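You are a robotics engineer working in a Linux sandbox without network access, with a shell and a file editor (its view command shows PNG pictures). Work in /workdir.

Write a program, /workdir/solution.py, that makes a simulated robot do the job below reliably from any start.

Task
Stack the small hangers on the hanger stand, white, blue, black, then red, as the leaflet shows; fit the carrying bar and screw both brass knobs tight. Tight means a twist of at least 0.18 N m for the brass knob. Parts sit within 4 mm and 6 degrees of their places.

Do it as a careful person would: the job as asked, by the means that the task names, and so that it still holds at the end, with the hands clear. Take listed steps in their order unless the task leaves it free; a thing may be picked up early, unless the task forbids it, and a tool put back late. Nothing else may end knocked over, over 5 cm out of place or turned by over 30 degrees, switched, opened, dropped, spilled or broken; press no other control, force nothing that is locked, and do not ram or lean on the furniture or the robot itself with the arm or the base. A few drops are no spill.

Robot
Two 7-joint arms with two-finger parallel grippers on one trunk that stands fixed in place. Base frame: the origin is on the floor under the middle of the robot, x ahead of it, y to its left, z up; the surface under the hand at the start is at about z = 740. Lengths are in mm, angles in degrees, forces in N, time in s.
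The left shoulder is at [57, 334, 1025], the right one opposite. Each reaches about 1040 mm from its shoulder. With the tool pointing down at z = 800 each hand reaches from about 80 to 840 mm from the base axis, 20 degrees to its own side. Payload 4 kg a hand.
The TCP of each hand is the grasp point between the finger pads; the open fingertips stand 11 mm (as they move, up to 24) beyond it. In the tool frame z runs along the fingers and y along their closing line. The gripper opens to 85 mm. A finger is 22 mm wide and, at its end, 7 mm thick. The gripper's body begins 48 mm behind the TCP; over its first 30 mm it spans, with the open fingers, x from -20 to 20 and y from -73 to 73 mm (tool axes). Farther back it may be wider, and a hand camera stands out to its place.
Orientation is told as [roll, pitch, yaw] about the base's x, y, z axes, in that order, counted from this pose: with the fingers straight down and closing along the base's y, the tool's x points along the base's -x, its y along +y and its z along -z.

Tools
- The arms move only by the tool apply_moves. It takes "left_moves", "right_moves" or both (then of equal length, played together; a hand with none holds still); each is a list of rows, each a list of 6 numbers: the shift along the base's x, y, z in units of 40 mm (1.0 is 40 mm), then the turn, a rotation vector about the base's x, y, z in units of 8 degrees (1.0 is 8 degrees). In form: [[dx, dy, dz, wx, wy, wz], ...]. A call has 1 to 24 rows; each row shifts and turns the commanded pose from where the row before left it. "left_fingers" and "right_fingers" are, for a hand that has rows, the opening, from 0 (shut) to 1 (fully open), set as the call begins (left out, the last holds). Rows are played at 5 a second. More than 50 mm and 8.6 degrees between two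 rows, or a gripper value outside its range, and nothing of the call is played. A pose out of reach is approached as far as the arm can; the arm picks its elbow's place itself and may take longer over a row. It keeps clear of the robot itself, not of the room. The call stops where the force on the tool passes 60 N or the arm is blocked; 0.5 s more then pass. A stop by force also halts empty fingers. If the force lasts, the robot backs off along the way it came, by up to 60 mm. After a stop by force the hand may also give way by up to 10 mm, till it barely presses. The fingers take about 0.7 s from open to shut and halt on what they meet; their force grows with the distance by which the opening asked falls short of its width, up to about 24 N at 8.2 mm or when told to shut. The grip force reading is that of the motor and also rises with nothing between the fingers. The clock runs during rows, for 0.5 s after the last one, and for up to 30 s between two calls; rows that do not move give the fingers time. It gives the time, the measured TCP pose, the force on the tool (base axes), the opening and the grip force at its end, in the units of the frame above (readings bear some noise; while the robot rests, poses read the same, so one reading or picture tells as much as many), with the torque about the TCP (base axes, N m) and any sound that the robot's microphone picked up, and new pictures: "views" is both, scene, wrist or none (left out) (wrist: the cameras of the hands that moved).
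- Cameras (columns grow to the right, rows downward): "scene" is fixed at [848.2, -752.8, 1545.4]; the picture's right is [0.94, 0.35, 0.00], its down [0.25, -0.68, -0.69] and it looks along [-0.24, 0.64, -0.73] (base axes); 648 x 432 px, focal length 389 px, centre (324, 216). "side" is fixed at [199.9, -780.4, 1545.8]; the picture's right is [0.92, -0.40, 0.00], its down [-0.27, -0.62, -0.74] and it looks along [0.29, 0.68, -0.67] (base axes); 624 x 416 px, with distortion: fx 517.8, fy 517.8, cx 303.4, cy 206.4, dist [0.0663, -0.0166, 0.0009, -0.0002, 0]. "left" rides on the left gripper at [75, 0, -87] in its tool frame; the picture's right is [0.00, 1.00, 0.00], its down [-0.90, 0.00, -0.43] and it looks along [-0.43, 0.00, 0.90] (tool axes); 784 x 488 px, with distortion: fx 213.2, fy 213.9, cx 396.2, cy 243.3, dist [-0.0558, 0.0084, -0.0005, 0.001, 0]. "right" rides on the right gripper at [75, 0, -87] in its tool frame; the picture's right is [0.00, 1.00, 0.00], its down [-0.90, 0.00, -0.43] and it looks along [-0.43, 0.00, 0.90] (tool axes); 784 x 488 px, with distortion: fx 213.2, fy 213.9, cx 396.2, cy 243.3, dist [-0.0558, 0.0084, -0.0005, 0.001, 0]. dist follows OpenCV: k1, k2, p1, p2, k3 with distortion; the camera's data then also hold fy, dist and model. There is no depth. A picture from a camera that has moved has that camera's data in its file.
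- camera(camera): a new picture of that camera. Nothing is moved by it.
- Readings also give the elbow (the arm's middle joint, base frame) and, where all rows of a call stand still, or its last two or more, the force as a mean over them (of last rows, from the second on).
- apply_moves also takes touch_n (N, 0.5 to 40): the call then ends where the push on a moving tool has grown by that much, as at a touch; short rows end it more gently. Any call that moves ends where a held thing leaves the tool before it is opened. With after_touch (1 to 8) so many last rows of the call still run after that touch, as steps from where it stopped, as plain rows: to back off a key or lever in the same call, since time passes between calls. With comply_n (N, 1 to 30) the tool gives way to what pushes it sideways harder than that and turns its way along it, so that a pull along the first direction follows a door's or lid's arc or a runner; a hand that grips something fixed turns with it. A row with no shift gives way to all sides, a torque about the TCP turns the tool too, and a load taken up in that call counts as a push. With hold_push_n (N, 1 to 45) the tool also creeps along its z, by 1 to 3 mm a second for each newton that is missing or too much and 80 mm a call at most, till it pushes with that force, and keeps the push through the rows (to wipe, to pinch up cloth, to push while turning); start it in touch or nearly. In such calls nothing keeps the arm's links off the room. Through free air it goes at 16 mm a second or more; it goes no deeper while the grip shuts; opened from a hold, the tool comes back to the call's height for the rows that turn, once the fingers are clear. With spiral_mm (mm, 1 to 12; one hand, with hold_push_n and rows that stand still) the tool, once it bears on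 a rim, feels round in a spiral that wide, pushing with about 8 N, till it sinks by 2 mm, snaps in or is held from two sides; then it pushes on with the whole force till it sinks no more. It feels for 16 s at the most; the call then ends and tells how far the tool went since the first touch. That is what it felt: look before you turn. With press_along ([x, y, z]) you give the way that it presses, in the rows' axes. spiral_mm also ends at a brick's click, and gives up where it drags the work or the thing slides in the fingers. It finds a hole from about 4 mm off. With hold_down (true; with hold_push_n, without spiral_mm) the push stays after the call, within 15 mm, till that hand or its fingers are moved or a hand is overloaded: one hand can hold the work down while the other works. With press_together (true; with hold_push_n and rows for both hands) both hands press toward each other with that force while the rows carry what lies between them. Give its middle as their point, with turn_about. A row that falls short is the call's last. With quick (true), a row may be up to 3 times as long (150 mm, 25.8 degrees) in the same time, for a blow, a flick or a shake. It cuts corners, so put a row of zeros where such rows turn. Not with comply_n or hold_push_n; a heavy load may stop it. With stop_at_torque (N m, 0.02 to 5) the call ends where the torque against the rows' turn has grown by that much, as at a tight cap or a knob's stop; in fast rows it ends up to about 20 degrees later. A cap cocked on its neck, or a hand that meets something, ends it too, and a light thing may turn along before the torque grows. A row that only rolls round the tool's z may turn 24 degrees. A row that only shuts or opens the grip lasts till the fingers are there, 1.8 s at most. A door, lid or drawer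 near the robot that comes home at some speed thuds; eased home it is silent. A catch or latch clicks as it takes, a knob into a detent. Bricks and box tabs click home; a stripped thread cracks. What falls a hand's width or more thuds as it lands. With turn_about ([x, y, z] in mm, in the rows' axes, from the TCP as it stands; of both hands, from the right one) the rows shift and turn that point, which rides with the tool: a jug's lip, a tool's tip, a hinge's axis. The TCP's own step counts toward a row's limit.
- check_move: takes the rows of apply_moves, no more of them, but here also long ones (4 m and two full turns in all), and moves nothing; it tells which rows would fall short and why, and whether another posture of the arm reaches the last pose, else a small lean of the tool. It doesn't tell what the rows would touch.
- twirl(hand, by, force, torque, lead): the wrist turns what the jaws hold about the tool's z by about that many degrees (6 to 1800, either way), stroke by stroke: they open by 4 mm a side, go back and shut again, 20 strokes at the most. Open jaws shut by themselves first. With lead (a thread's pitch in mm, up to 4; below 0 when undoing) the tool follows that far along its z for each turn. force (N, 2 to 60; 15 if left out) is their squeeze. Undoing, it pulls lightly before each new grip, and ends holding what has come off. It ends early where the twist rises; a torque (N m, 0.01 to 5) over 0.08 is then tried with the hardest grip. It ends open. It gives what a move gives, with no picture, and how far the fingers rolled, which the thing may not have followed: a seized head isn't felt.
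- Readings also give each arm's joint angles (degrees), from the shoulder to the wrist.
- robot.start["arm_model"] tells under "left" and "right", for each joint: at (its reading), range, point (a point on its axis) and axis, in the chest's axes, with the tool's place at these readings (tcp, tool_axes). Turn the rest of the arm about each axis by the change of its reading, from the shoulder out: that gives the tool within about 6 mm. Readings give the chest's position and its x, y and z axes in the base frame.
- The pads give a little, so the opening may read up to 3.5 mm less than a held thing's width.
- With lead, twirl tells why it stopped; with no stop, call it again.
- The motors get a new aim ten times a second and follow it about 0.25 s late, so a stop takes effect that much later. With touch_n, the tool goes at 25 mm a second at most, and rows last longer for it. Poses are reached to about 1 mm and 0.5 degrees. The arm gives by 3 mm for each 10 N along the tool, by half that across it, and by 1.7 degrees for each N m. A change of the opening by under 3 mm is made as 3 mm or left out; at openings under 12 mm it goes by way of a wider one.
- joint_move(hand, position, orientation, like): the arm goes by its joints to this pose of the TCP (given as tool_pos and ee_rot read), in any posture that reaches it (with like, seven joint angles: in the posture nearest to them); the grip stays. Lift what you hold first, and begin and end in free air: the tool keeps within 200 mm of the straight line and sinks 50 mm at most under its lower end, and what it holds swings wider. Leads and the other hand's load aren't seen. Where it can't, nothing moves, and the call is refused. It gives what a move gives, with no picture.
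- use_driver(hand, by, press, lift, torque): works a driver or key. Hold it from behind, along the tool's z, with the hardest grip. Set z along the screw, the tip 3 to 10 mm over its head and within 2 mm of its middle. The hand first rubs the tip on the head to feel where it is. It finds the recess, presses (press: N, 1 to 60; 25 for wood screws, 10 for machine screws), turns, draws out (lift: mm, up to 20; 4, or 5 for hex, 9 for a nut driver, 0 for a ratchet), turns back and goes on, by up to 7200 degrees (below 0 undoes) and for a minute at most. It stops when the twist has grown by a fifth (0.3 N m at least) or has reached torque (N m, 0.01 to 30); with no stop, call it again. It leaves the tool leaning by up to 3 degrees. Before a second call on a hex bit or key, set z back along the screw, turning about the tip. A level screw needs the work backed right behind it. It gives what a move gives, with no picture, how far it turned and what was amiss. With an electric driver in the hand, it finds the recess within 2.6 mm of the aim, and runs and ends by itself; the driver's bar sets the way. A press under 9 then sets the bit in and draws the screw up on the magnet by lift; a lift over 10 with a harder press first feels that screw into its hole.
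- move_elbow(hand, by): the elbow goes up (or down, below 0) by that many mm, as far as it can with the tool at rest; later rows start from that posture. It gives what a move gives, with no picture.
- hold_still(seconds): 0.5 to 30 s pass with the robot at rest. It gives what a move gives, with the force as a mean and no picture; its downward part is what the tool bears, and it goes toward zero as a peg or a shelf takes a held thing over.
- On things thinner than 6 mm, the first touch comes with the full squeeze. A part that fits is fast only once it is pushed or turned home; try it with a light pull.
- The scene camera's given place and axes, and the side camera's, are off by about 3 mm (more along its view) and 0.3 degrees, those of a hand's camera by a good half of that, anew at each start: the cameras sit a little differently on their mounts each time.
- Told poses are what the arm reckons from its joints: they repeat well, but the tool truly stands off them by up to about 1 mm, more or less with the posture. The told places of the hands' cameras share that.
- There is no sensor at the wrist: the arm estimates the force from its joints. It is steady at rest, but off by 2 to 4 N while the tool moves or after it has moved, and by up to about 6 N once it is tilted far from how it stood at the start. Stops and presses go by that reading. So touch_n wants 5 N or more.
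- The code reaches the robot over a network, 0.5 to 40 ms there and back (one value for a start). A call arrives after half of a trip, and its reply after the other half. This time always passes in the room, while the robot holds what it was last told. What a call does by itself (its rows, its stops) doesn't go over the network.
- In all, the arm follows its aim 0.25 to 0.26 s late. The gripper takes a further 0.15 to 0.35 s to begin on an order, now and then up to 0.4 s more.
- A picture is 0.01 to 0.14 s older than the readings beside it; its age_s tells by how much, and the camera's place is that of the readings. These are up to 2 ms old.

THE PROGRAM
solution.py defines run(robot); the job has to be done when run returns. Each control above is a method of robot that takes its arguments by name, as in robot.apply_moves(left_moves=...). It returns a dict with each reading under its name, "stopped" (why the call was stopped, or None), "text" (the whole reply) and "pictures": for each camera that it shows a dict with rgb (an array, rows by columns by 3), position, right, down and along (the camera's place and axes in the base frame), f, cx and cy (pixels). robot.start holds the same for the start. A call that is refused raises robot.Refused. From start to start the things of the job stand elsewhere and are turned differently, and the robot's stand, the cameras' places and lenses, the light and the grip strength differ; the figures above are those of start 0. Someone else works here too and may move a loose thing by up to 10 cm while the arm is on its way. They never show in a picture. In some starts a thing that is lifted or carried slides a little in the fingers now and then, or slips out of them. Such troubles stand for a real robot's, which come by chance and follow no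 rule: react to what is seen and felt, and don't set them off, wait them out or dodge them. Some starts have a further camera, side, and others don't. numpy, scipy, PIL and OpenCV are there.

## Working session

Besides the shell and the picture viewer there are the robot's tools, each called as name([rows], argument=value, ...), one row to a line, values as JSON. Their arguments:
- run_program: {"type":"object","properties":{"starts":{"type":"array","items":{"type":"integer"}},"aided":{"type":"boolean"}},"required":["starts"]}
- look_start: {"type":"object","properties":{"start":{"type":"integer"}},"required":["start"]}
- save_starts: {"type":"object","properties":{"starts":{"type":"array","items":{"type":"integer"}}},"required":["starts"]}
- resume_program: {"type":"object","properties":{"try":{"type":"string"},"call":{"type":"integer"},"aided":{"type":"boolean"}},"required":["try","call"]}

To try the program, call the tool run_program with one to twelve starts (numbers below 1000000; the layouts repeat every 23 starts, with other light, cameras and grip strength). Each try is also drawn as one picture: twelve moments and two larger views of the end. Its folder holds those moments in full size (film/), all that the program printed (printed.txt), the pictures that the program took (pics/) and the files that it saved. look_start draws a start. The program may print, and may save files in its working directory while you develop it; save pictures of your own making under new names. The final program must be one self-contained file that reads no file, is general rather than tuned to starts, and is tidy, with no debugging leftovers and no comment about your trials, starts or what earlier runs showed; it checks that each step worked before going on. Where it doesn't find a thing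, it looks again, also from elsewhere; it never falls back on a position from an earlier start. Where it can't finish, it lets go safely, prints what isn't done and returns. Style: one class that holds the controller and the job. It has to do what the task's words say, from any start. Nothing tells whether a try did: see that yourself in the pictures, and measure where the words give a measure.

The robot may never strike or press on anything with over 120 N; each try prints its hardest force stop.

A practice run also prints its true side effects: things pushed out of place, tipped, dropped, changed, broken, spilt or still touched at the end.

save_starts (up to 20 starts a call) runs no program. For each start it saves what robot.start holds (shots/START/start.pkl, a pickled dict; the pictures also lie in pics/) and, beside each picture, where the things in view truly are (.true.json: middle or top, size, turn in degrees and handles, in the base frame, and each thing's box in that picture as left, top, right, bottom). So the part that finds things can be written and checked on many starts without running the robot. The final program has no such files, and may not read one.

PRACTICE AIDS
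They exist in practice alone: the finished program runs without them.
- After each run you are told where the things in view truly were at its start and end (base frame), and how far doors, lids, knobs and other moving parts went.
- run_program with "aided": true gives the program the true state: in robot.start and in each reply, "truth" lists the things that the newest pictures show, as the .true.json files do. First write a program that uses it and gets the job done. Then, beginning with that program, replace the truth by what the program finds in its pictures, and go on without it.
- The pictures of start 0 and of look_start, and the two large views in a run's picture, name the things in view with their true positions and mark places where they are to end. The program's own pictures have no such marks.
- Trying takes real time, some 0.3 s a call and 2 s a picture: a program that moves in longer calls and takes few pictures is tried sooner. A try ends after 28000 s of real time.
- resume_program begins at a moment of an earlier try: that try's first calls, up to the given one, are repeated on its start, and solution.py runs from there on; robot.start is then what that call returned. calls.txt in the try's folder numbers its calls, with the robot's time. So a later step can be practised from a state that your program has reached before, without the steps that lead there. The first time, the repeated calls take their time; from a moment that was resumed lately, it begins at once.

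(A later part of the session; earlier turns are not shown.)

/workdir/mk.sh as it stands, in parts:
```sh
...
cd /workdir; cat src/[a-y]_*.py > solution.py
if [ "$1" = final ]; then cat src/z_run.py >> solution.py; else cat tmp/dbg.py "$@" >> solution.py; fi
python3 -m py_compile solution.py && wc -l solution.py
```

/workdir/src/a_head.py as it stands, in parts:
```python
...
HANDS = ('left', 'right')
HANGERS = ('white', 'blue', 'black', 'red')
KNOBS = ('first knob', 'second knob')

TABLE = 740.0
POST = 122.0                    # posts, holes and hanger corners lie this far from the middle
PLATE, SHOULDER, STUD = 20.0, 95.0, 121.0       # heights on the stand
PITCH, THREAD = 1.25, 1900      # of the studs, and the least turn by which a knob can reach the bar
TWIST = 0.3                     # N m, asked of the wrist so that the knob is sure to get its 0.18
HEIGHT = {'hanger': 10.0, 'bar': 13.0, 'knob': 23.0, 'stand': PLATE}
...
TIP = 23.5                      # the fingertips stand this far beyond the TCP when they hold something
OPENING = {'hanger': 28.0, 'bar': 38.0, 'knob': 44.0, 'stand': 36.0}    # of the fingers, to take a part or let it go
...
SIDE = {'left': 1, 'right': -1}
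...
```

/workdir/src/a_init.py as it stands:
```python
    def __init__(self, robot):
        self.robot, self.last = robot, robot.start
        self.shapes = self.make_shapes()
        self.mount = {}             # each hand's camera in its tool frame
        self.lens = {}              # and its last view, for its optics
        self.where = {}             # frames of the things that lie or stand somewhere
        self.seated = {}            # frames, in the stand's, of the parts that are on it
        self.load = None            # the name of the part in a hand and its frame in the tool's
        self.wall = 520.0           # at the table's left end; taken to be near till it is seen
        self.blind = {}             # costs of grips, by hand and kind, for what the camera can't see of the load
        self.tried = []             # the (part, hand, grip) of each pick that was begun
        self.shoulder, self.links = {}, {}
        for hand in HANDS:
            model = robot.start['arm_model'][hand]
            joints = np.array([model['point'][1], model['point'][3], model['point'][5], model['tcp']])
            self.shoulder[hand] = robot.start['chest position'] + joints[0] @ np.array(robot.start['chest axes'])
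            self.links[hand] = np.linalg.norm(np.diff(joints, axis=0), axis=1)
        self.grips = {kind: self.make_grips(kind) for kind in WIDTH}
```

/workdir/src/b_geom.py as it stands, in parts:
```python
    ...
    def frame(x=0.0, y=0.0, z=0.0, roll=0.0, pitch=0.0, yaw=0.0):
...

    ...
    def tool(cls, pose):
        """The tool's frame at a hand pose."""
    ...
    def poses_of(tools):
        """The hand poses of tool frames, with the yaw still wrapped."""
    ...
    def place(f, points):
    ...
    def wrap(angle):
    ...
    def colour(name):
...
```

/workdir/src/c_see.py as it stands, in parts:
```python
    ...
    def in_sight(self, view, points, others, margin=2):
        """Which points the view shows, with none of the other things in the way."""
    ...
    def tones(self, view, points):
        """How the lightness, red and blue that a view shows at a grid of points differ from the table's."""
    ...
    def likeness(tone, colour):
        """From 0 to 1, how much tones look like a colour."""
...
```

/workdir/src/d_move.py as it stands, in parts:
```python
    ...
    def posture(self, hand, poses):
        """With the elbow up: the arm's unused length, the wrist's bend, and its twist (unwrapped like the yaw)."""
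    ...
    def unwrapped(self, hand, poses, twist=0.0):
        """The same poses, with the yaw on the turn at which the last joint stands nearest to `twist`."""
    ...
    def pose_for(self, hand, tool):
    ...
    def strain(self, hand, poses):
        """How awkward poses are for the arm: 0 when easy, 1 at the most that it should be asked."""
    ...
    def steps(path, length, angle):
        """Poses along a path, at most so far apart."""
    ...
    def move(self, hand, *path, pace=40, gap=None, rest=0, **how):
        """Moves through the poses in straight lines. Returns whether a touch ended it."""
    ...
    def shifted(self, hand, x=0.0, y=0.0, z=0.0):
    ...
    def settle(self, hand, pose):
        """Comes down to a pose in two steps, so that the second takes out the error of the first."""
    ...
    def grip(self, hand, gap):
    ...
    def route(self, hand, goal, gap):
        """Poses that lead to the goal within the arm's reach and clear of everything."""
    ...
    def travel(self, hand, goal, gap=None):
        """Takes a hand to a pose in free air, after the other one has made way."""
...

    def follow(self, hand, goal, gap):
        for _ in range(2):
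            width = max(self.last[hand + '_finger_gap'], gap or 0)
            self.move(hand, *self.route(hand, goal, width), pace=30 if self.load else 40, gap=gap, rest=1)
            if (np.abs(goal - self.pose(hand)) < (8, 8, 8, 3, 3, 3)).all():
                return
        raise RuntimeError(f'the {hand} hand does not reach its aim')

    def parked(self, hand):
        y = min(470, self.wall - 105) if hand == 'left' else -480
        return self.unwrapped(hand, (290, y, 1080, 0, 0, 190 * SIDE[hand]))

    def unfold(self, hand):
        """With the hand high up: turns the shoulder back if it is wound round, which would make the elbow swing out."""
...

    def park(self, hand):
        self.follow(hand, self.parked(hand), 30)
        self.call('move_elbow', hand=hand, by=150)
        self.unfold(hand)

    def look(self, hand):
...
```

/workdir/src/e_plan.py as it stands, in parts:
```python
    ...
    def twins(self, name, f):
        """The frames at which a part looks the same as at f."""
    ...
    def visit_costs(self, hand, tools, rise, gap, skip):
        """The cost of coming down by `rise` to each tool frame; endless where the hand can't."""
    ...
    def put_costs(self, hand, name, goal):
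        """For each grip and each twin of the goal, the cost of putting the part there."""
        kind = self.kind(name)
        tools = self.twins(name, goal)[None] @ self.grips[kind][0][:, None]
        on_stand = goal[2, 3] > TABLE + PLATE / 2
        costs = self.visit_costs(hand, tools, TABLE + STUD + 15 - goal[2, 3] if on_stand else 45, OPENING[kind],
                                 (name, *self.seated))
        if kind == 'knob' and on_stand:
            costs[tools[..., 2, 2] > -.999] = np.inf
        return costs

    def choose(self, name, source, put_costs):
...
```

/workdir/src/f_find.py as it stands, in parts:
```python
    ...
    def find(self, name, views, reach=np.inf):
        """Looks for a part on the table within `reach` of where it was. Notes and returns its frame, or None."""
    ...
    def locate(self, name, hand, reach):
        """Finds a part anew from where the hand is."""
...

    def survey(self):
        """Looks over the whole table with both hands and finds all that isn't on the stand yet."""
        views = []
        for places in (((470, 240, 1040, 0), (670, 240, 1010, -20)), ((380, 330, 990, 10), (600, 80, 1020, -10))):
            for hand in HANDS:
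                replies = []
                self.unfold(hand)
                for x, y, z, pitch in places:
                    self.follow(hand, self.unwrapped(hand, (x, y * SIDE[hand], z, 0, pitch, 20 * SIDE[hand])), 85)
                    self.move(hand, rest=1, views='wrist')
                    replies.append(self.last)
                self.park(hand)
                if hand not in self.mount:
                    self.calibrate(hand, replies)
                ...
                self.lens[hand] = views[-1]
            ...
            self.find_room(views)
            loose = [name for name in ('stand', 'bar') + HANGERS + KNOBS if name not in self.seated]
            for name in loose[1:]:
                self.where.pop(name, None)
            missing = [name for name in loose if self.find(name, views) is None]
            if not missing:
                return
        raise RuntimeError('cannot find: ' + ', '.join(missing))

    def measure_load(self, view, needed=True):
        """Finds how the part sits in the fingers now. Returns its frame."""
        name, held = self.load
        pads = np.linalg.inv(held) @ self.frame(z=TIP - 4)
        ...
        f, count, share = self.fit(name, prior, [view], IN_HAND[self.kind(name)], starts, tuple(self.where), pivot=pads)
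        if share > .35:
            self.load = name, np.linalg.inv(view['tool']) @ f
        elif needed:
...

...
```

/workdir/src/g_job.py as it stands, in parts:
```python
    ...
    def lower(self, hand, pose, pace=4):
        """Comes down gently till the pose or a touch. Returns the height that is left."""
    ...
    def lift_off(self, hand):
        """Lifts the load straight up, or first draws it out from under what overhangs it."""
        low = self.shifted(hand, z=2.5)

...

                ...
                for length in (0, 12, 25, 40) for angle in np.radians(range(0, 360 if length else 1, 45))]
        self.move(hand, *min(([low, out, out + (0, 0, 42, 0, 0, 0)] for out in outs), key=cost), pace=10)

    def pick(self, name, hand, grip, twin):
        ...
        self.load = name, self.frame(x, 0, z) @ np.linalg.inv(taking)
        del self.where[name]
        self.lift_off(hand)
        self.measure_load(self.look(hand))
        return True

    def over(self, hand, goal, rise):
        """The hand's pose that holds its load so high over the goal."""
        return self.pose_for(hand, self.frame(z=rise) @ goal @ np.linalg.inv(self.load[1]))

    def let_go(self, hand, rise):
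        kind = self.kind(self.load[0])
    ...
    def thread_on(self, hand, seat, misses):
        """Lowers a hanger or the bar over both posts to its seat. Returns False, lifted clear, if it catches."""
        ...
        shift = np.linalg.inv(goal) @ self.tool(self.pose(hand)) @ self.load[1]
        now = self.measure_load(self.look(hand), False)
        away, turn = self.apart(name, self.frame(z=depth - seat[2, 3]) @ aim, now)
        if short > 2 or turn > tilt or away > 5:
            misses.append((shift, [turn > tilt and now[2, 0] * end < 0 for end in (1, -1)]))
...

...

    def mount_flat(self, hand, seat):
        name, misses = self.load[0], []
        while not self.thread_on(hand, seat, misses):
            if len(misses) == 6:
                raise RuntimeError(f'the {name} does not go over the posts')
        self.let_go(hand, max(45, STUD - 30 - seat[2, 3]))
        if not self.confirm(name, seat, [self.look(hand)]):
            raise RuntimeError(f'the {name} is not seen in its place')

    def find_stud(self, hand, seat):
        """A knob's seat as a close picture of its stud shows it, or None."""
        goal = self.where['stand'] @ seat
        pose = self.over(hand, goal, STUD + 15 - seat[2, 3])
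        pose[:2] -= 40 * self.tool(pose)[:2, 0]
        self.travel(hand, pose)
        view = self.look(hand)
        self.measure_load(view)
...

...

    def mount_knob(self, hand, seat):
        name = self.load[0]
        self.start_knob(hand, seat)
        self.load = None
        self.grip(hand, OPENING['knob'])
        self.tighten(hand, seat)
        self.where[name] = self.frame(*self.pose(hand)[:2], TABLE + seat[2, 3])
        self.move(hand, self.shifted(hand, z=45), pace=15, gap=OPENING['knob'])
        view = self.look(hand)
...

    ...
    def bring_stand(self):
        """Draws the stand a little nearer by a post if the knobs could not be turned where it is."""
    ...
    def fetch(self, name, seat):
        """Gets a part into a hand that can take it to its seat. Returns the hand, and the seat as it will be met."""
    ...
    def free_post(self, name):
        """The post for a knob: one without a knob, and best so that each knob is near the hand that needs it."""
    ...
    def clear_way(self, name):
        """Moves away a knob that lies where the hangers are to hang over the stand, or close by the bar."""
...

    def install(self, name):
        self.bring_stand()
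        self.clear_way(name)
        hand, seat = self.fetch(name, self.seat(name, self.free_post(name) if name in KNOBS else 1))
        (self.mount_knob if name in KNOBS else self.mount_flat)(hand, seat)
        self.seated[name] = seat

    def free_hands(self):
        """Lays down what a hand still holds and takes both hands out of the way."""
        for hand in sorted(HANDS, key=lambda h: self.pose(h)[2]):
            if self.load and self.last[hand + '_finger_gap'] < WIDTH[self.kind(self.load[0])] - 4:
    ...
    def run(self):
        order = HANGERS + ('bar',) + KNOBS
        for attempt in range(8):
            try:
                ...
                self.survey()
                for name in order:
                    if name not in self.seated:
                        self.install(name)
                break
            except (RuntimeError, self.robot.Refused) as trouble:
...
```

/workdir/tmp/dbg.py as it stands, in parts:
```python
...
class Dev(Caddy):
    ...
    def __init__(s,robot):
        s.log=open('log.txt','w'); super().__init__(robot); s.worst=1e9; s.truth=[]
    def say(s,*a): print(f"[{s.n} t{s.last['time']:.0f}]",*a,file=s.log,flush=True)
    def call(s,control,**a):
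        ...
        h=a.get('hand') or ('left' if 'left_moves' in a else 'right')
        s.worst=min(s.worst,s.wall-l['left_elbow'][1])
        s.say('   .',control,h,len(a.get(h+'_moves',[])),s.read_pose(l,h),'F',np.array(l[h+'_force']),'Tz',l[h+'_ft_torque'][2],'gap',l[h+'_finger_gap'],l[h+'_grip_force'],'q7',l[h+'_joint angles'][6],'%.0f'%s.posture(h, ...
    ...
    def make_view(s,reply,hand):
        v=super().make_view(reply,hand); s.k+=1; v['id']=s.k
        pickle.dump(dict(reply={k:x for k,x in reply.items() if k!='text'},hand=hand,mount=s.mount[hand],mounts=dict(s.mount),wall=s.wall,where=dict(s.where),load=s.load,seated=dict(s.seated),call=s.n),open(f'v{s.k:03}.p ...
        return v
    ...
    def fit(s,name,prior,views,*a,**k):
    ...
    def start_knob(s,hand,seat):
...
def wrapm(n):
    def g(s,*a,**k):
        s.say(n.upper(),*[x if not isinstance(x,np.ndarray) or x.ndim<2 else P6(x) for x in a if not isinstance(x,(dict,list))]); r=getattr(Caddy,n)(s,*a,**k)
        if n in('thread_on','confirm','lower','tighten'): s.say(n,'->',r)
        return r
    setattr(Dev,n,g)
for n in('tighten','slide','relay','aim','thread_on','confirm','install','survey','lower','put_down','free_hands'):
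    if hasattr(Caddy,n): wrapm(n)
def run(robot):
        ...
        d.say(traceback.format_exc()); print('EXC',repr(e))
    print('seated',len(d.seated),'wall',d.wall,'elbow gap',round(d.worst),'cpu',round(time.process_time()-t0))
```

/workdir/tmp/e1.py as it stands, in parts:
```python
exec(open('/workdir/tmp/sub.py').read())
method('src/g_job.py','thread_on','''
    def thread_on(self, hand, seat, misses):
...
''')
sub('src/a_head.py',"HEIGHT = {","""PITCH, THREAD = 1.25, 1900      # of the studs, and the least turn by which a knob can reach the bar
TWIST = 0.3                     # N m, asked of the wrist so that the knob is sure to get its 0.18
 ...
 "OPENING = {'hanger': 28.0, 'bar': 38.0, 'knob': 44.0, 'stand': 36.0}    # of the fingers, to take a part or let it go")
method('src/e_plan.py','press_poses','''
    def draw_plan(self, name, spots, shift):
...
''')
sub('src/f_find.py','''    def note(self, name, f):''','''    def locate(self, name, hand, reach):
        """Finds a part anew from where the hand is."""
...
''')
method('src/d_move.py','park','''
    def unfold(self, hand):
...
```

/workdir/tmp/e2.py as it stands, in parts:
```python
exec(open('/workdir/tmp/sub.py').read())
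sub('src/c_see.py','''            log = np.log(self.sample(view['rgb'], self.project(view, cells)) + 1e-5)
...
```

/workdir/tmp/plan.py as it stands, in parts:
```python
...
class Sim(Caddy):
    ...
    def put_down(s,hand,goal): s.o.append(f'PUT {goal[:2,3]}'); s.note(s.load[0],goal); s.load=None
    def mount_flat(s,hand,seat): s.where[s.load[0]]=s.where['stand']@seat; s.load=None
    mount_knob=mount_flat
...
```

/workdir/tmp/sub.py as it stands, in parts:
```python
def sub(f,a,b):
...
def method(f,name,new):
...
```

```bash
cd /workdir; cat > tmp/e3.py <<'E'
exec(open('/workdir/tmp/sub.py').read())
method('src/d_move.py','follow','''
    def follow(self, hand, goal, gap):
        """Goes the route in short legs, minding the elbow between them."""
        for _ in range(2):
            path = self.route(hand, goal, max(self.last[hand + '_finger_gap'], gap or 0))
            poses = self.steps([self.pose(hand), *path], 30 if self.load else 40, 7.5)[1:]
            for leg in np.array_split(poses, (len(poses) + 7) // 8):
                self.move(hand, *leg, pace=45, gap=gap, rest=1)
                self.mind_elbow(hand)
            if (np.abs(goal - self.pose(hand)) < (8, 8, 8, 3, 3, 3)).all():
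                return
        raise RuntimeError(f'the {hand} hand does not reach its aim')
''')
method('src/d_move.py','unfold','''
    def mind_elbow(self, hand):
        """Brings the elbow up when it has drifted sideways, and turns back a shoulder that is wound round."""
        pose, joints, elbow = self.pose(hand), self.last[hand + '_joint angles'], self.last[hand + '_elbow']
        twist = self.posture(hand, pose[None])[2][0]
        x, y, _ = self.place(self.tool(pose), (0, 0, -self.links[hand][2])) - self.shoulder[hand]
        aside = (elbow - self.shoulder[hand]) @ (-y, x, 0) / np.hypot(x, y)
        if min(abs(joints[0]), abs(joints[2])) > 70 and abs(twist) < 160 and pose[2] > 980 and not self.load:
            self.call('joint_move', hand=hand, position=list(pose[:3]), orientation=list(self.wrap(pose[3:])),
                      like=[0, 0, 0, joints[3], 0, joints[5], twist])
        elif abs(aside) > 90 or aside > 30 and elbow[1] > self.wall - 190:
            self.call('move_elbow', hand=hand, by=150)
''')
method('src/d_move.py','park','''
    def park(self, hand):
        self.follow(hand, self.parked(hand), 30)
''')
sub('src/f_find.py','''                self.unfold(hand)
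''','')
sub('src/f_find.py','0, pitch, 20 * SIDE[hand])','0, pitch, 30 * SIDE[hand])')
sub('src/f_find.py','''            loose = [name for name in ('stand', 'bar') + HANGERS + KNOBS if name not in self.seated]
            for name in loose[1:]:
                self.where.pop(name, None)
            missing = [name for name in loose if self.find(name, views) is None]
            if not missing:
                return
''','''            for name in ORDER:
                if name not in self.seated:
                    self.where.pop(name, None)
            missing = ['stand']
            if self.find('stand', views) is None:
                continue
            for name in ORDER:
                if name in self.seated and name not in self.done and not self.in_seat(name, views, 12):
                    self.doubted[name] = self.seated.pop(name)
                    del self.where[name]
            missing = [name for name in ('bar',) + HANGERS + KNOBS
                       if name not in self.seated and self.find(name, views) is None]
            if not missing:
                return
''')
sub('src/f_find.py','''            for name in ORDER:
                if name in self.seated and name not in self.done and not self.in_seat(name, views, 12):
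                    self.doubted[name] = self.seated.pop(name)
                    del self.where[name]
''','''            for name, seat in self.placed.items():
                if name not in self.seated and self.in_seat(name, seat, views, 12):
                    self.seated[name], self.where[name] = seat, self.where['stand'] @ seat
''')
sub('src/f_find.py','''    def survey(self):''','''    def in_seat(self, name, seat, views, slack=4):
        """Whether the pictures show a part in its seat; a knob may stand up to `slack` over it."""
        goal, kind = self.where['stand'] @ seat, self.kind(name)
        if kind == 'knob':
            f, _, share = self.fit(name, goal, views, (2, 2, 4, .1, .1, .1), [goal, self.frame(z=8) @ goal], tuple(self.where))
            return share > .45 and (np.abs(f[:3, 3] - goal[:3, 3]) < (4, 4, slack)).all()
        face = self.shapes[kind]['rim'] - 4 * self.shapes[kind]['normals']
        face = self.place(goal, np.c_[face, np.full(len(face), HEIGHT[kind])])
        for view in views:
            seen = self.in_sight(view, face, {'stand': self.where['stand']})
            like = self.likeness(self.tones(view, face[None])[0, seen], self.colour(name))
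            if seen.mean() > .3 and like.mean() > (.9 if kind == 'bar' else .45):
                return True
        return False

    def survey(self):''')
sub('src/f_find.py','if share > .35:\n            self.load','if share > .25:\n            self.load')
sub('src/a_head.py',"KNOBS = ('first knob', 'second knob')\n","KNOBS = ('first knob', 'second knob')\nORDER = HANGERS + ('bar',) + KNOBS\n")
sub('src/a_init.py','''        self.seated = {}            # frames, in the stand's, of the parts that are on it
''','''        self.placed = {}            # frames, in the stand's, of the seats in which parts were let go
        self.seated = {}            # those of them that were then seen there
        self.tight = set()          # the knobs that are screwed home
''')
sub('src/e_plan.py','''            costs[tools[..., 2, 2] > -.999] = np.inf
''','''            costs[tools[..., 2, 2] > -.999] = np.inf
            costs += np.minimum(self.visit_costs(hand, tools @ self.frame(-40, 0, -28), 0, 28, tuple(self.where)), 2)
''')
sub('src/g_job.py','''        pose = self.over(hand, goal, STUD + 15 - seat[2, 3])
        pose[:2] -= 40 * self.tool(pose)[:2, 0]
        self.travel(hand, pose)
''','''        above = self.tool(self.over(hand, goal, STUD + 15 - seat[2, 3]))
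        poses = self.unwrapped(hand, self.poses_of(np.array([above @ self.frame(-back) for back in (40, 30, 20, 10, 0)])))
        self.travel(hand, poses[np.maximum(self.strain(hand, poses), 1).argmin()])
''')
sub('src/g_job.py','''        del self.where[name]
        self.lift_off(hand)
        self.measure_load(self.look(hand))
        return True
''','''        del self.where[name]
        way = self.lift_off(hand)
        if self.measure_load(self.look(hand), False) is not None:
            return True
        for back in (way[1], way[0], pose):
            self.lower(hand, back)
        self.let_go(hand, 45)
        self.locate(name, hand, 130)
        return False
''')
sub('src/g_job.py','''        """Lifts the load straight up, or first draws it out from under what overhangs it."""''','''        """Lifts the load straight up, or first draws it out from under what overhangs it. Returns the way."""''')
sub('src/g_job.py','''        self.move(hand, *min(([low, out, out + (0, 0, 42, 0, 0, 0)] for out in outs), key=cost), pace=10)
''','''        way = min(([low, out, out + (0, 0, 42, 0, 0, 0)] for out in outs), key=cost)
        self.move(hand, *way, pace=10)
        return way
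''')
sub('src/f_find.py','''        if share > .25:
            self.load = name, np.linalg.inv(view['tool']) @ f
        elif needed:
            raise RuntimeError(f'the {name} is not seen in the hand')
        view['load'] = {name: view['tool'] @ self.load[1]}
        return view['load'][name]
''','''        if share > .25:
            self.load, view['load'] = (name, np.linalg.inv(view['tool']) @ f), {name: f}
            return f
        if needed:
            raise RuntimeError(f'the {name} is not seen in the hand')
        return None
''')
sub('src/f_find.py','''Returns its frame."""
        name, held''','''Returns its frame, or None if it isn't seen."""
        name, held''')
sub('src/g_job.py','''        now = self.measure_load(self.look(hand), False)
''','''        self.measure_load(self.look(hand), False)
        now = self.tool(self.pose(hand)) @ self.load[1]
''')
sub('src/g_job.py','''        self.measure_load(self.look(hand))
        self.move(hand, self.over(hand, goal, 12), pace=15)
        self.lower(hand, self.over(hand, goal, -.5))
''','''        if self.measure_load(self.look(hand), False) is not None:
            self.move(hand, self.over(hand, goal, 12), pace=15)
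        self.lower(hand, self.over(hand, goal, -.5))
''')
method('src/g_job.py','confirm','''
    def confirm(self, hand, name, seat):
        """Makes sure that a part is in its seat, if need be from more than one place."""
        for back in (0, 50, -40):
            pose = self.pose_for(hand, self.frame(z=abs(back) / 2) @ self.tool(self.pose(hand)) @ self.frame(back))
            if back and self.strain(hand, pose[None])[0] < 1:
                self.travel(hand, pose)
            view = self.look(hand)
            if back or name in KNOBS:
                self.find('stand', [view], 40)
            if self.in_seat(name, seat, [view]):
                self.seated[name], self.where[name] = seat, self.where['stand'] @ seat
                return
        raise RuntimeError(f'the {name} is not seen in its place')
''')
method('src/g_job.py','mount_flat','''
    def mount_flat(self, hand, seat):
        name, misses = self.load[0], []
        while not self.thread_on(hand, seat, misses):
            if len(misses) == 6:
                raise RuntimeError(f'the {name} does not go over the posts')
        self.placed[name] = seat
        self.let_go(hand, max(45, STUD - 30 - seat[2, 3]))
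        self.confirm(hand, name, seat)
''')
method('src/g_job.py','tighten','''
    def tighten(self, hand, name):
        """Turns the knob between the open fingers till the twist has risen twice with the thread run down."""
        seat, rolled, stops = self.placed[name], 0, 0
        while stops < 2 and rolled < 2.5 * THREAD:
            x, y, _, _, _, yaw = self.pose(hand)
            self.move(hand, np.array([x, y, TABLE + seat[2, 3] + TIP + 6, 0, 0, yaw]), rest=1)
            stopped = self.call('twirl', hand=hand, by=180 if stops >= 1 else 720, force=30, torque=TWIST, lead=PITCH)
            rolled += max(abs(self.last['fingers rolled']), 30)
            if stopped:
                stops += 1 if rolled > THREAD and 'torque' in stopped else .4
        self.move(hand, self.shifted(hand, z=45), pace=15, gap=OPENING['knob'])
        self.confirm(hand, name, seat)
        self.tight.add(name)

    def return_to_knob(self, name):
        """Brings an open hand around a knob that sits on its stud. Returns the hand."""
        goal = self.where[name]
        costs = {hand: self.put_costs(hand, name, goal)[0] for hand in HANDS}
        hand = min(HANDS, key=lambda h: costs[h].min())
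        pose = self.pose_for(hand, self.twins(name, goal)[costs[hand].argmin()] @ self.grips['knob'][0][0])
        self.travel(hand, pose + (0, 0, 45, 0, 0, 0), OPENING['knob'])
        pose[:2] = self.place(self.locate('stand', hand, 40), self.placed[name][:3, 3])[:2]
        self.settle(hand, pose + (0, 0, 34, 0, 0, 0))
        if self.lower(hand, pose + (0, 0, 3, 0, 0, 0)) > 3:
            raise RuntimeError(f'the fingers met something over the {name}')
        return hand
''')
method('src/g_job.py','mount_knob','''
    def mount_knob(self, hand, seat):
        name = self.load[0]
        self.start_knob(hand, seat)
        self.placed[name], self.where[name], self.load = seat, self.where['stand'] @ seat, None
        self.grip(hand, OPENING['knob'])
        self.tighten(hand, name)
''')
method('src/g_job.py','install','''
    def install(self, name):
        if name not in self.seated:
            self.bring_stand()
            self.clear_way(name)
            hand, seat = self.fetch(name, self.seat(name, self.free_post(name) if name in KNOBS else 1))
            (self.mount_knob if name in KNOBS else self.mount_flat)(hand, seat)
        elif name in KNOBS and name not in self.tight:
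            self.tighten(self.return_to_knob(name), name)
''')
sub('src/g_job.py','''        order = HANGERS + ('bar',) + KNOBS
''','')
sub('src/g_job.py','''                for name in order:
                    if name not in self.seated:
                        self.install(name)
''','''                for name in ORDER:
                    self.install(name)
''')
sub('tmp/dbg.py',"'thread_on','confirm','install'","'thread_on','confirm','in_seat','install'")
sub('tmp/dbg.py',"('thread_on','confirm','lower','tighten')","('thread_on','in_seat','lower')")
sub('tmp/dbg.py',"seated=dict(s.seated),","seated=dict(s.seated),placed=dict(s.placed),tight=set(s.tight),")
sub('tmp/dbg.py',"print('seated',len(d.seated),","print('seated',len(d.seated),'tight',len(d.tight),")
sub('tmp/dbg.py',"s.worst=min(s.worst,s.wall-l['left_elbow'][1])","s.worst=max(s.worst,l['left_elbow'][1] if s.n>3 else 0)")
sub('tmp/dbg.py',"s.worst=1e9","s.worst=0")
sub('tmp/dbg.py',"round(d.worst)","round(d.wall-d.worst)")
sub('tmp/dbg.py',"maxt=3","maxt=4")
E
python3 tmp/e3.py; sed -i "s/def mount_flat(s,hand,seat): s.where\[s.load\[0\]\]=s.where\['stand'\]@seat; s.load=None/def mount_flat(s,hand,seat): s.where[s.load[0]]=s.where['stand']@seat; s.seated[s.load[0]]=seat; s.load=None/" tmp/plan.py; ./mk.sh; (python3 tmp/plan.py 10 15 7 12 17 21 0 1 2 3 4 > tmp/o1.txt &  python3 tmp/plan.py 5 6 8 9 11 13 14 16 18 19 20 22 > tmp/o2.txt; wait); cat tmp/o1.txt tmp/o2.txt | sed -E 's/ +/ /g; s/ r-?0 / /g; s/ p-?0 / /g; s/ 0,-13//g; s/ .*\| bar/ bar/'
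```

```text
1333 solution.py
10 bar 1.0 r -50,0 p-20 y0 | fir 0.0 l 0,0 y0 | PUT [460. -40.] | fir 0.0 r 0,0 y0 | sec 0.0 l 0,0 y0 1s
15 bar 1.9 l -50,0 r5 p-28 y-0 | fir 0.9 l 0,0 y0 | sec 0.0 r 0,0 y0 1s
7 bar 1.0 l 0,0 r-5 p20 y0 | fir 0.0 l 0,0 y0 | sec 0.0 r 0,0 y0 1s
12 bar 2.5 r -25,0 r-10 p-20 y0 | fir 0.3 l 0,0 y0 | sec 0.6 r 0,0 y0 2s
17 bar 0.9 l 0,0 r-5 p20 y0 | fir 0.0 l 0,0 y0 | sec 0.0 l 0,0 y0 | PUT [460. 0.] | sec 0.0 r 0,0 y0 1s
21 bar 1.4 r -50,0 p-28 y0 | fir 0.0 l 0,0 y0 | sec 0.0 r 0,0 y0 1s
0 bar 2.3 r 25,0 r5 p28 y0 | fir 0.2 l 0,0 p-15 y0 | PUT [420. 0.] | fir 0.0 l 0,0 y0 | sec 0.0 l 0,0 y0 1s
1 bar 1.3 l 0,0 r-5 p20 y0 | fir 0.0 l 0,0 y0 | sec 0.9 r 0,0 y0 0s
2 bar 0.9 l -25,0 r5 p-10 y-0 | fir 0.0 r 0,0 y0 | sec 0.2 l 0,0 y0 0s
3 bar 2.3 l 0,0 r10 p-20 y-0 | fir 0.0 l 0,0 y0 | sec 0.4 l 0,0 y0 1s
4 bar 3.1 r -50,0 r-10 p-28 y0 | fir 0.0 l 0,0 y0 | sec 0.0 r 0,0 y0 0s
5 bar 1.6 r -50,0 r5 p20 y-0 | fir 0.0 l 0,0 y0 | sec 0.1 r 0,0 y0 1s
6 bar 4.4 l -50,0 r-10 p28 y-0 | fir 0.0 l 0,0 y0 | sec 0.5 l 0,0 y0 0s
8 bar 3.3 l 0,0 r10 p-20 y-0 | fir 1.3 l 0,0 y0 | sec 0.4 r 0,0 y0 0s
9 bar 0.7 l -25,0 p-20 y0 | fir 0.0 l 0,0 y0 | sec 0.2 r 0,0 p-15 y0 | PUT [460. 0.] | sec 0.0 l 0,0 y0 1s
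11 bar 2.4 r -50,0 r-5 p-28 y0 | fir 0.0 l 0,0 y0 | sec 0.0 r 0,0 y0 0s
13 bar 2.7 r -50,0 r-5 p-28 y0 | fir 0.0 r 0,0 y0 | sec 1.3 l 0,0 y0 0s
14 bar 0.9 l 0,0 r5 p-20 y0 | fir 0.7 l 0,0 y0 | sec 0.0 r 0,0 y0 0s
16 bar 1.0 r -50,0 r-5 p-10 y0 | fir 0.0 r 0,0 y0 | sec 0.0 r 0,0 y0 0s
18 bar 1.9 r -25,0 r-5 p-20 y-0 | fir 0.3 r 0,0 p15 y0 | PUT [460. 0.] | fir 0.0 l 0,0 y0 | sec 0.0 r 0,0 y0 1s
19 bar 0.6 l 0,0 p-20 y0 | fir 0.0 l 0,0 y0 | sec 0.1 r 0,0 y0 0s
20 bar 1.4 l -25,0 r-5 p20 y0 | fir 0.0 r 0,0 y0 | sec 0.1 l 0,0 y0 0s
22 bar 1.6 r -50,0 r-5 p-20 y-0 | fir 0.7 l 0,0 y0 | sec 0.4 l 0,0 y0 0s
```

run_program(starts=[12,15,17,1,4,6,11,13,14,16,18,19], aided=true)

```text
start 12: the program ran to its end; ended at 837 s after 281 calls; force stops 0; side effects: none; picture: runs/025_start12/film.png
truly, at the start (base frame, mm): hanger stand middle [693.0, 30.0, 800.0], turned 88.0 degrees; small hanger middle [482.0, -228.0, 745.0], turned -6.0 degrees; small hanger middle [747.0, 355.0, 745.0], turned -90.0 degrees; small hanger middle [433.0, 393.0, 745.0], turned 89.0 degrees; small hanger middle [774.0, -304.0, 745.0], turned -73.0 degrees; carrying bar middle [813.0, 26.0, 746.0], turned -91.0 degrees; brass knob middle [563.0, 70.0, 751.0], turned 82.0 degrees; brass knob middle [556.0, -23.0, 751.0], turned 72.0 degrees
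truly, at the end (base frame, mm): hanger stand middle [689.0, 29.0, 800.0], turned 83.0 degrees; small hanger middle [657.0, 34.0, 765.0], turned 83.0 degrees; small hanger middle [657.0, 32.0, 775.0], turned 83.0 degrees; small hanger middle [657.0, 33.0, 785.0], turned 83.0 degrees; small hanger middle [656.0, 33.0, 795.0], turned 83.0 degrees; carrying bar middle [717.0, 25.0, 841.0], turned -97.0 degrees; brass knob middle [730.0, 147.0, 859.0], turned 155.0 degrees; brass knob middle [702.0, -96.0, 859.0], turned 25.0 degrees; drying rod middle [544.0, -658.0, 763.0], turned -90.0 degrees
seated 7 tight 2 wall 628.0 elbow gap 271 cpu 52

start 15: the program ran to its end; ended at 918 s after 320 calls; force stops 0; side effects: none; picture: runs/025_start15/film.png
truly, at the start (base frame, mm): hanger stand middle [577.0, 36.0, 800.0], turned 5.0 degrees; small hanger middle [530.0, -371.0, 745.0], turned 173.0 degrees; small hanger middle [794.0, 342.0, 745.0], turned -87.0 degrees; small hanger middle [530.0, 321.0, 745.0], turned -11.0 degrees; small hanger middle [794.0, -354.0, 745.0], turned -100.0 degrees; carrying bar middle [842.0, 16.0, 746.0], turned -69.0 degrees; brass knob middle [461.0, -101.0, 751.0], turned -112.0 degrees; brass knob middle [625.0, -176.0, 751.0], turned 85.0 degrees
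truly, at the end (base frame, mm): hanger stand middle [551.0, 25.0, 800.0], turned -7.0 degrees; small hanger middle [556.0, 56.0, 765.0], turned -6.0 degrees; small hanger middle [554.0, 56.0, 775.0], turned -6.0 degrees; small hanger middle [556.0, 56.0, 785.0], turned -7.0 degrees; small hanger middle [554.0, 58.0, 795.0], turned -6.0 degrees; carrying bar middle [547.0, -3.0, 841.0], turned -7.0 degrees; brass knob middle [427.0, 11.0, 859.0], turned -111.0 degrees; brass knob middle [669.0, -17.0, 859.0], turned 146.0 degrees
!146 the left arm stopped: stopped in row 7 (left hand): the held thing left the tool; the commanded pose is now th
seated 7 tight 2 wall 580.0 elbow gap 200 cpu 45

start 17: the program ran to its end; ended at 922 s after 336 calls; force stops 0; side effects: none; picture: runs/025_start17/film.png
truly, at the start (base frame, mm): hanger stand middle [690.0, -4.0, 800.0], turned -94.0 degrees; small hanger middle [579.0, -319.0, 745.0], turned -88.0 degrees; small hanger middle [778.0, 313.0, 745.0], turned -98.0 degrees; small hanger middle [426.0, 332.0, 745.0], turned 7.0 degrees; small hanger middle [801.0, -365.0, 745.0], turned -72.0 degrees; carrying bar middle [857.0, -14.0, 746.0], turned -87.0 degrees; brass knob middle [569.0, 21.0, 751.0], turned -39.0 degrees; brass knob middle [368.0, -162.0, 751.0], turned 38.0 degrees
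truly, at the end (base frame, mm): hanger stand middle [689.0, -3.0, 800.0], turned -94.0 degrees; small hanger middle [723.0, -6.0, 765.0], turned -94.0 degrees; small hanger middle [719.0, -6.0, 775.0], turned -94.0 degrees; small hanger middle [720.0, -6.0, 785.0], turned -94.0 degrees; small hanger middle [721.0, -6.0, 795.0], turned -94.0 degrees; carrying bar middle [661.0, -3.0, 841.0], turned 86.0 degrees; brass knob middle [669.0, 120.0, 859.0], turned -22.0 degrees; brass knob middle [653.0, -123.0, 859.0], turned -156.0 degrees
!145 the bar is not seen in the hand
seated 7 tight 2 wall 583.0 elbow gap 218 cpu 58

start 1: the program ran to its end; ended at 1160 s after 514 calls; force stops 0; side effects: caddy knob1 is still touched; picture: runs/025_start1/film.png
truly, at the start (base frame, mm): hanger stand middle [548.0, -35.0, 800.0], turned 178.0 degrees; small hanger middle [450.0, -203.0, 745.0], turned -178.0 degrees; small hanger middle [748.0, 355.0, 745.0], turned -90.0 degrees; small hanger middle [494.0, 293.0, 745.0], turned -62.0 degrees; small hanger middle [731.0, -282.0, 745.0], turned -89.0 degrees; carrying bar middle [771.0, 51.0, 746.0], turned -91.0 degrees; brass knob middle [544.0, 83.0, 751.0], turned -69.0 degrees; brass knob middle [570.0, -385.0, 751.0], turned 107.0 degrees
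truly, at the end (base frame, mm): hanger stand middle [550.0, -32.0, 800.0], turned 177.0 degrees; small hanger middle [549.0, -65.0, 765.0], turned 177.0 degrees; small hanger middle [547.0, -66.0, 775.0], turned 177.0 degrees; small hanger middle [549.0, -66.0, 785.0], turned 177.0 degrees; small hanger middle [549.0, -66.0, 795.0], turned 177.0 degrees; carrying bar middle [553.0, -5.0, 841.0], turned -3.0 degrees; brass knob middle [544.0, 83.0, 751.0], turned -69.0 degrees; brass knob middle [680.0, -12.0, 888.0], turned -97.0 degrees; leaflet middle [960.0, 52.0, 873.0], turned -86.0 degrees
!94 the right arm stopped: stopped in row 7 (right hand): the held thing left the tool; the commanded pose is now 
!280 the first knob is not seen in its place
!330 the fingers did not close on the first knob
!445 the first knob does not go on its stud
EXC SystemError('stop')
seated 5 tight 0 wall 631.0 elbow gap 224 cpu 66

start 4: the program ran to its end; ended at 521 s after 349 calls; force stops 0; side effects: none; picture: runs/025_start4/film.png
truly, at the start (base frame, mm): hanger stand middle [660.0, 35.0, 800.0], turned -86.0 degrees; small hanger middle [482.0, -353.0, 745.0], turned 100.0 degrees; small hanger middle [759.0, 365.0, 745.0], turned -94.0 degrees; small hanger middle [401.0, 225.0, 745.0], turned 97.0 degrees; small hanger middle [770.0, -294.0, 745.0], turned -94.0 degrees; carrying bar middle [811.0, 44.0, 746.0], turned -96.0 degrees; brass knob middle [454.0, -5.0, 751.0], turned -131.0 degrees; brass knob middle [518.0, -72.0, 751.0], turned -113.0 degrees
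truly, at the end (base frame, mm): hanger stand middle [660.0, 35.0, 800.0], turned -86.0 degrees; small hanger middle [693.0, 37.0, 765.0], turned -85.0 degrees; small hanger middle [693.0, 38.0, 775.0], turned -86.0 degrees; small hanger middle [693.0, 37.0, 785.0], turned -85.0 degrees; small hanger middle [693.0, 37.0, 795.0], turned -85.0 degrees; carrying bar middle [650.0, -1.0, 795.0], turned -81.0 degrees; brass knob middle [454.0, -5.0, 751.0], turned -131.0 degrees; brass knob middle [518.0, -72.0, 751.0], turned -113.0 degrees; drying rod middle [544.0, -658.0, 763.0], turned -90.0 degrees
!27 the right arm stopped: stopped in row 5 (right hand): the held thing left the tool; the commanded pose is now 
!163 the right arm stopped: stopped in row 7 (right hand): the held thing left the tool; the commanded pose is now 
!236 the bar is not seen in its place
!284 cannot find: bar
EXC SystemError('stop')
seated 4 tight 0 wall 631.0 elbow gap 266 cpu 65

start 6: the program ran to its end; ended at 778 s after 239 calls; force stops 0; side effects: none; picture: runs/025_start6/film.png
truly, at the start (base frame, mm): hanger stand middle [672.0, 113.0, 800.0], turned -87.0 degrees; small hanger middle [545.0, -298.0, 745.0], turned 90.0 degrees; small hanger middle [788.0, 454.0, 745.0], turned -40.0 degrees; small hanger middle [455.0, 415.0, 745.0], turned 80.0 degrees; small hanger middle [748.0, -241.0, 745.0], turned -84.0 degrees; carrying bar middle [818.0, 69.0, 746.0], turned -91.0 degrees; brass knob middle [423.0, -30.0, 751.0], turned 143.0 degrees; brass knob middle [406.0, -126.0, 751.0], turned -50.0 degrees
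truly, at the end (base frame, mm): hanger stand middle [672.0, 113.0, 800.0], turned -88.0 degrees; small hanger middle [706.0, 115.0, 765.0], turned -88.0 degrees; small hanger middle [706.0, 114.0, 775.0], turned -88.0 degrees; small hanger middle [704.0, 112.0, 785.0], turned -88.0 degrees; small hanger middle [705.0, 114.0, 795.0], turned -88.0 degrees; carrying bar middle [645.0, 112.0, 841.0], turned -88.0 degrees; brass knob middle [639.0, 233.0, 859.0], turned -180.0 degrees; brass knob middle [649.0, -10.0, 859.0], turned 4.0 degrees; drying rod middle [544.0, -608.0, 763.0], turned -90.0 degrees; drying rod middle [578.0, -608.0, 763.0], turned -90.0 degrees
seated 7 tight 2 wall 679.0 elbow gap 233 cpu 45

start 11: the program ran to its end; ended at 780 s after 266 calls; force stops 0; side effects: none; picture: runs/025_start11/film.png
truly, at the start (base frame, mm): hanger stand middle [672.0, 7.0, 800.0], turned -88.0 degrees; small hanger middle [463.0, -309.0, 745.0], turned 131.0 degrees; small hanger middle [793.0, 364.0, 745.0], turned -86.0 degrees; small hanger middle [441.0, 412.0, 745.0], turned 51.0 degrees; small hanger middle [736.0, -325.0, 745.0], turned -81.0 degrees; carrying bar middle [789.0, 18.0, 746.0], turned -98.0 degrees; brass knob middle [638.0, 209.0, 751.0], turned -179.0 degrees; brass knob middle [346.0, 75.0, 751.0], turned -38.0 degrees
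truly, at the end (base frame, mm): hanger stand middle [671.0, 8.0, 800.0], turned -89.0 degrees; small hanger middle [704.0, 9.0, 765.0], turned -89.0 degrees; small hanger middle [704.0, 9.0, 775.0], turned -89.0 degrees; small hanger middle [705.0, 9.0, 785.0], turned -89.0 degrees; small hanger middle [705.0, 8.0, 795.0], turned -89.0 degrees; carrying bar middle [644.0, 7.0, 841.0], turned -89.0 degrees; brass knob middle [641.0, 130.0, 859.0], turned 113.0 degrees; brass knob middle [644.0, -114.0, 859.0], turned 57.0 degrees; drying rod middle [544.0, -658.0, 763.0], turned -90.0 degrees
seated 7 tight 2 wall 631.0 elbow gap 261 cpu 41

start 13: the program ran to its end; ended at 890 s after 446 calls; force stops 0; side effects: caddy knob1 is still touched; picture: runs/025_start13/film.png
truly, at the start (base frame, mm): hanger stand middle [611.0, 101.0, 800.0], turned -94.0 degrees; small hanger middle [454.0, -302.0, 745.0], turned 161.0 degrees; small hanger middle [746.0, 429.0, 745.0], turned -83.0 degrees; small hanger middle [463.0, 493.0, 745.0], turned 62.0 degrees; small hanger middle [734.0, -269.0, 745.0], turned -84.0 degrees; carrying bar middle [798.0, 93.0, 746.0], turned -99.0 degrees; brass knob middle [451.0, 22.0, 751.0], turned 175.0 degrees; brass knob middle [409.0, 206.0, 751.0], turned 34.0 degrees
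truly, at the end (base frame, mm): hanger stand middle [611.0, 100.0, 800.0], turned -94.0 degrees; small hanger middle [644.0, 97.0, 765.0], turned -94.0 degrees; small hanger middle [644.0, 98.0, 775.0], turned -94.0 degrees; small hanger middle [643.0, 99.0, 785.0], turned -93.0 degrees; small hanger middle [644.0, 98.0, 795.0], turned -94.0 degrees; carrying bar middle [584.0, 101.0, 841.0], turned -94.0 degrees; brass knob middle [575.0, -20.0, 859.0], turned -50.0 degrees; brass knob middle [589.0, 224.0, 887.0], turned 170.0 degrees; leaflet middle [966.0, 101.0, 873.0], turned -89.0 degrees; drying rod middle [544.0, -608.0, 763.0], turned -90.0 degrees; drying rod middle [578.0, -608.0, 763.0], turned -90.0 degrees
!75 the left arm stopped: stopped in row 8 (left hand): the held thing left the tool; the commanded pose is now th
!134 the right arm stopped: stopped in row 4 (right hand): the held thing left the tool; the commanded pose is now 
!254 the left arm stopped: stopped in row 6 (left hand): the held thing left the tool; the commanded pose is now th
!384 the second knob does not go on its stud
EXC SystemError('stop')
seated 6 tight 1 wall 682.0 elbow gap 208 cpu 62

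start 14: the program ran to its end; ended at 962 s after 374 calls; force stops 0; side effects: none; picture: runs/025_start14/film.png
truly, at the start (base frame, mm): hanger stand middle [604.0, 85.0, 800.0], turned -96.0 degrees; small hanger middle [467.0, -252.0, 745.0], turned 9.0 degrees; small hanger middle [730.0, 429.0, 745.0], turned -100.0 degrees; small hanger middle [435.0, 444.0, 745.0], turned 81.0 degrees; small hanger middle [737.0, -241.0, 745.0], turned -89.0 degrees; carrying bar middle [769.0, 105.0, 746.0], turned -88.0 degrees; brass knob middle [497.0, 89.0, 751.0], turned -115.0 degrees; brass knob middle [399.0, 88.0, 751.0], turned -141.0 degrees
truly, at the end (base frame, mm): hanger stand middle [604.0, 85.0, 800.0], turned -97.0 degrees; small hanger middle [636.0, 80.0, 765.0], turned -97.0 degrees; small hanger middle [636.0, 80.0, 775.0], turned -97.0 degrees; small hanger middle [637.0, 82.0, 785.0], turned -97.0 degrees; small hanger middle [637.0, 80.0, 795.0], turned -97.0 degrees; carrying bar middle [577.0, 88.0, 841.0], turned -97.0 degrees; brass knob middle [591.0, 210.0, 859.0], turned 91.0 degrees; brass knob middle [561.0, -32.0, 859.0], turned -28.0 degrees; drying rod middle [544.0, -608.0, 763.0], turned -90.0 degrees; drying rod middle [578.0, -608.0, 763.0], turned -90.0 degrees
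!183 the bar does not go over the posts
seated 7 tight 2 wall 679.0 elbow gap 311 cpu 75

start 16: the program ran to its end; ended at 784 s after 235 calls; force stops 0; side effects: none; picture: runs/025_start16/film.png
truly, at the start (base frame, mm): hanger stand middle [610.0, -67.0, 800.0], turned -84.0 degrees; small hanger middle [544.0, -447.0, 745.0], turned -86.0 degrees; small hanger middle [736.0, 275.0, 745.0], turned -88.0 degrees; small hanger middle [437.0, 362.0, 745.0], turned -38.0 degrees; small hanger middle [753.0, -418.0, 745.0], turned -91.0 degrees; carrying bar middle [758.0, -68.0, 746.0], turned -93.0 degrees; brass knob middle [534.0, 141.0, 751.0], turned -27.0 degrees; brass knob middle [473.0, -38.0, 751.0], turned 66.0 degrees
truly, at the end (base frame, mm): hanger stand middle [610.0, -67.0, 800.0], turned -85.0 degrees; small hanger middle [643.0, -64.0, 765.0], turned -85.0 degrees; small hanger middle [643.0, -64.0, 775.0], turned -85.0 degrees; small hanger middle [642.0, -63.0, 785.0], turned -84.0 degrees; small hanger middle [643.0, -63.0, 795.0], turned -85.0 degrees; carrying bar middle [582.0, -68.0, 841.0], turned 95.0 degrees; brass knob middle [571.0, 52.0, 859.0], turned 92.0 degrees; brass knob middle [594.0, -191.0, 859.0], turned -151.0 degrees
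seated 7 tight 2 wall 532.0 elbow gap 159 cpu 43

start 18: the program ran to its end; ended at 858 s after 309 calls; force stops 0; side effects: none; picture: runs/025_start18/film.png
truly, at the start (base frame, mm): hanger stand middle [660.0, -54.0, 800.0], turned -91.0 degrees; small hanger middle [400.0, -339.0, 745.0], turned 159.0 degrees; small hanger middle [765.0, 269.0, 745.0], turned -105.0 degrees; small hanger middle [492.0, 290.0, 745.0], turned 67.0 degrees; small hanger middle [659.0, -397.0, 745.0], turned -91.0 degrees; carrying bar middle [784.0, -80.0, 746.0], turned -88.0 degrees; brass knob middle [570.0, -30.0, 751.0], turned 0.0 degrees; brass knob middle [529.0, -91.0, 751.0], turned -16.0 degrees
truly, at the end (base frame, mm): hanger stand middle [660.0, -54.0, 800.0], turned -91.0 degrees; small hanger middle [694.0, -55.0, 765.0], turned -92.0 degrees; small hanger middle [693.0, -55.0, 775.0], turned -91.0 degrees; small hanger middle [693.0, -54.0, 785.0], turned -91.0 degrees; small hanger middle [694.0, -54.0, 795.0], turned -91.0 degrees; carrying bar middle [633.0, -52.0, 841.0], turned -91.0 degrees; brass knob middle [635.0, 69.0, 859.0], turned 152.0 degrees; brass knob middle [629.0, -175.0, 859.0], turned 136.0 degrees
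!76 the left arm stopped: stopped in row 4 (left hand): the held thing left the tool; the commanded pose is now th
seated 7 tight 2 wall 532.0 elbow gap 162 cpu 51

start 19: the program ran to its end; ended at 755 s after 245 calls; force stops 0; side effects: none; picture: runs/025_start19/film.png
truly, at the start (base frame, mm): hanger stand middle [514.0, 9.0, 800.0], turned 165.0 degrees; small hanger middle [415.0, -324.0, 745.0], turned -108.0 degrees; small hanger middle [784.0, 391.0, 745.0], turned -103.0 degrees; small hanger middle [427.0, 302.0, 745.0], turned 126.0 degrees; small hanger middle [749.0, -355.0, 745.0], turned -86.0 degrees; carrying bar middle [739.0, 1.0, 746.0], turned -79.0 degrees; brass knob middle [532.0, -125.0, 751.0], turned 90.0 degrees; brass knob middle [602.0, -287.0, 751.0], turned 83.0 degrees
truly, at the end (base frame, mm): hanger stand middle [514.0, 8.0, 800.0], turned 164.0 degrees; small hanger middle [505.0, -22.0, 765.0], turned 164.0 degrees; small hanger middle [504.0, -23.0, 775.0], turned 164.0 degrees; small hanger middle [506.0, -23.0, 785.0], turned 164.0 degrees; small hanger middle [507.0, -23.0, 795.0], turned 164.0 degrees; carrying bar middle [524.0, 36.0, 841.0], turned 164.0 degrees; brass knob middle [405.0, 69.0, 859.0], turned 132.0 degrees; brass knob middle [639.0, 2.0, 859.0], turned 142.0 degrees
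seated 7 tight 2 wall 580.0 elbow gap 210 cpu 45
```

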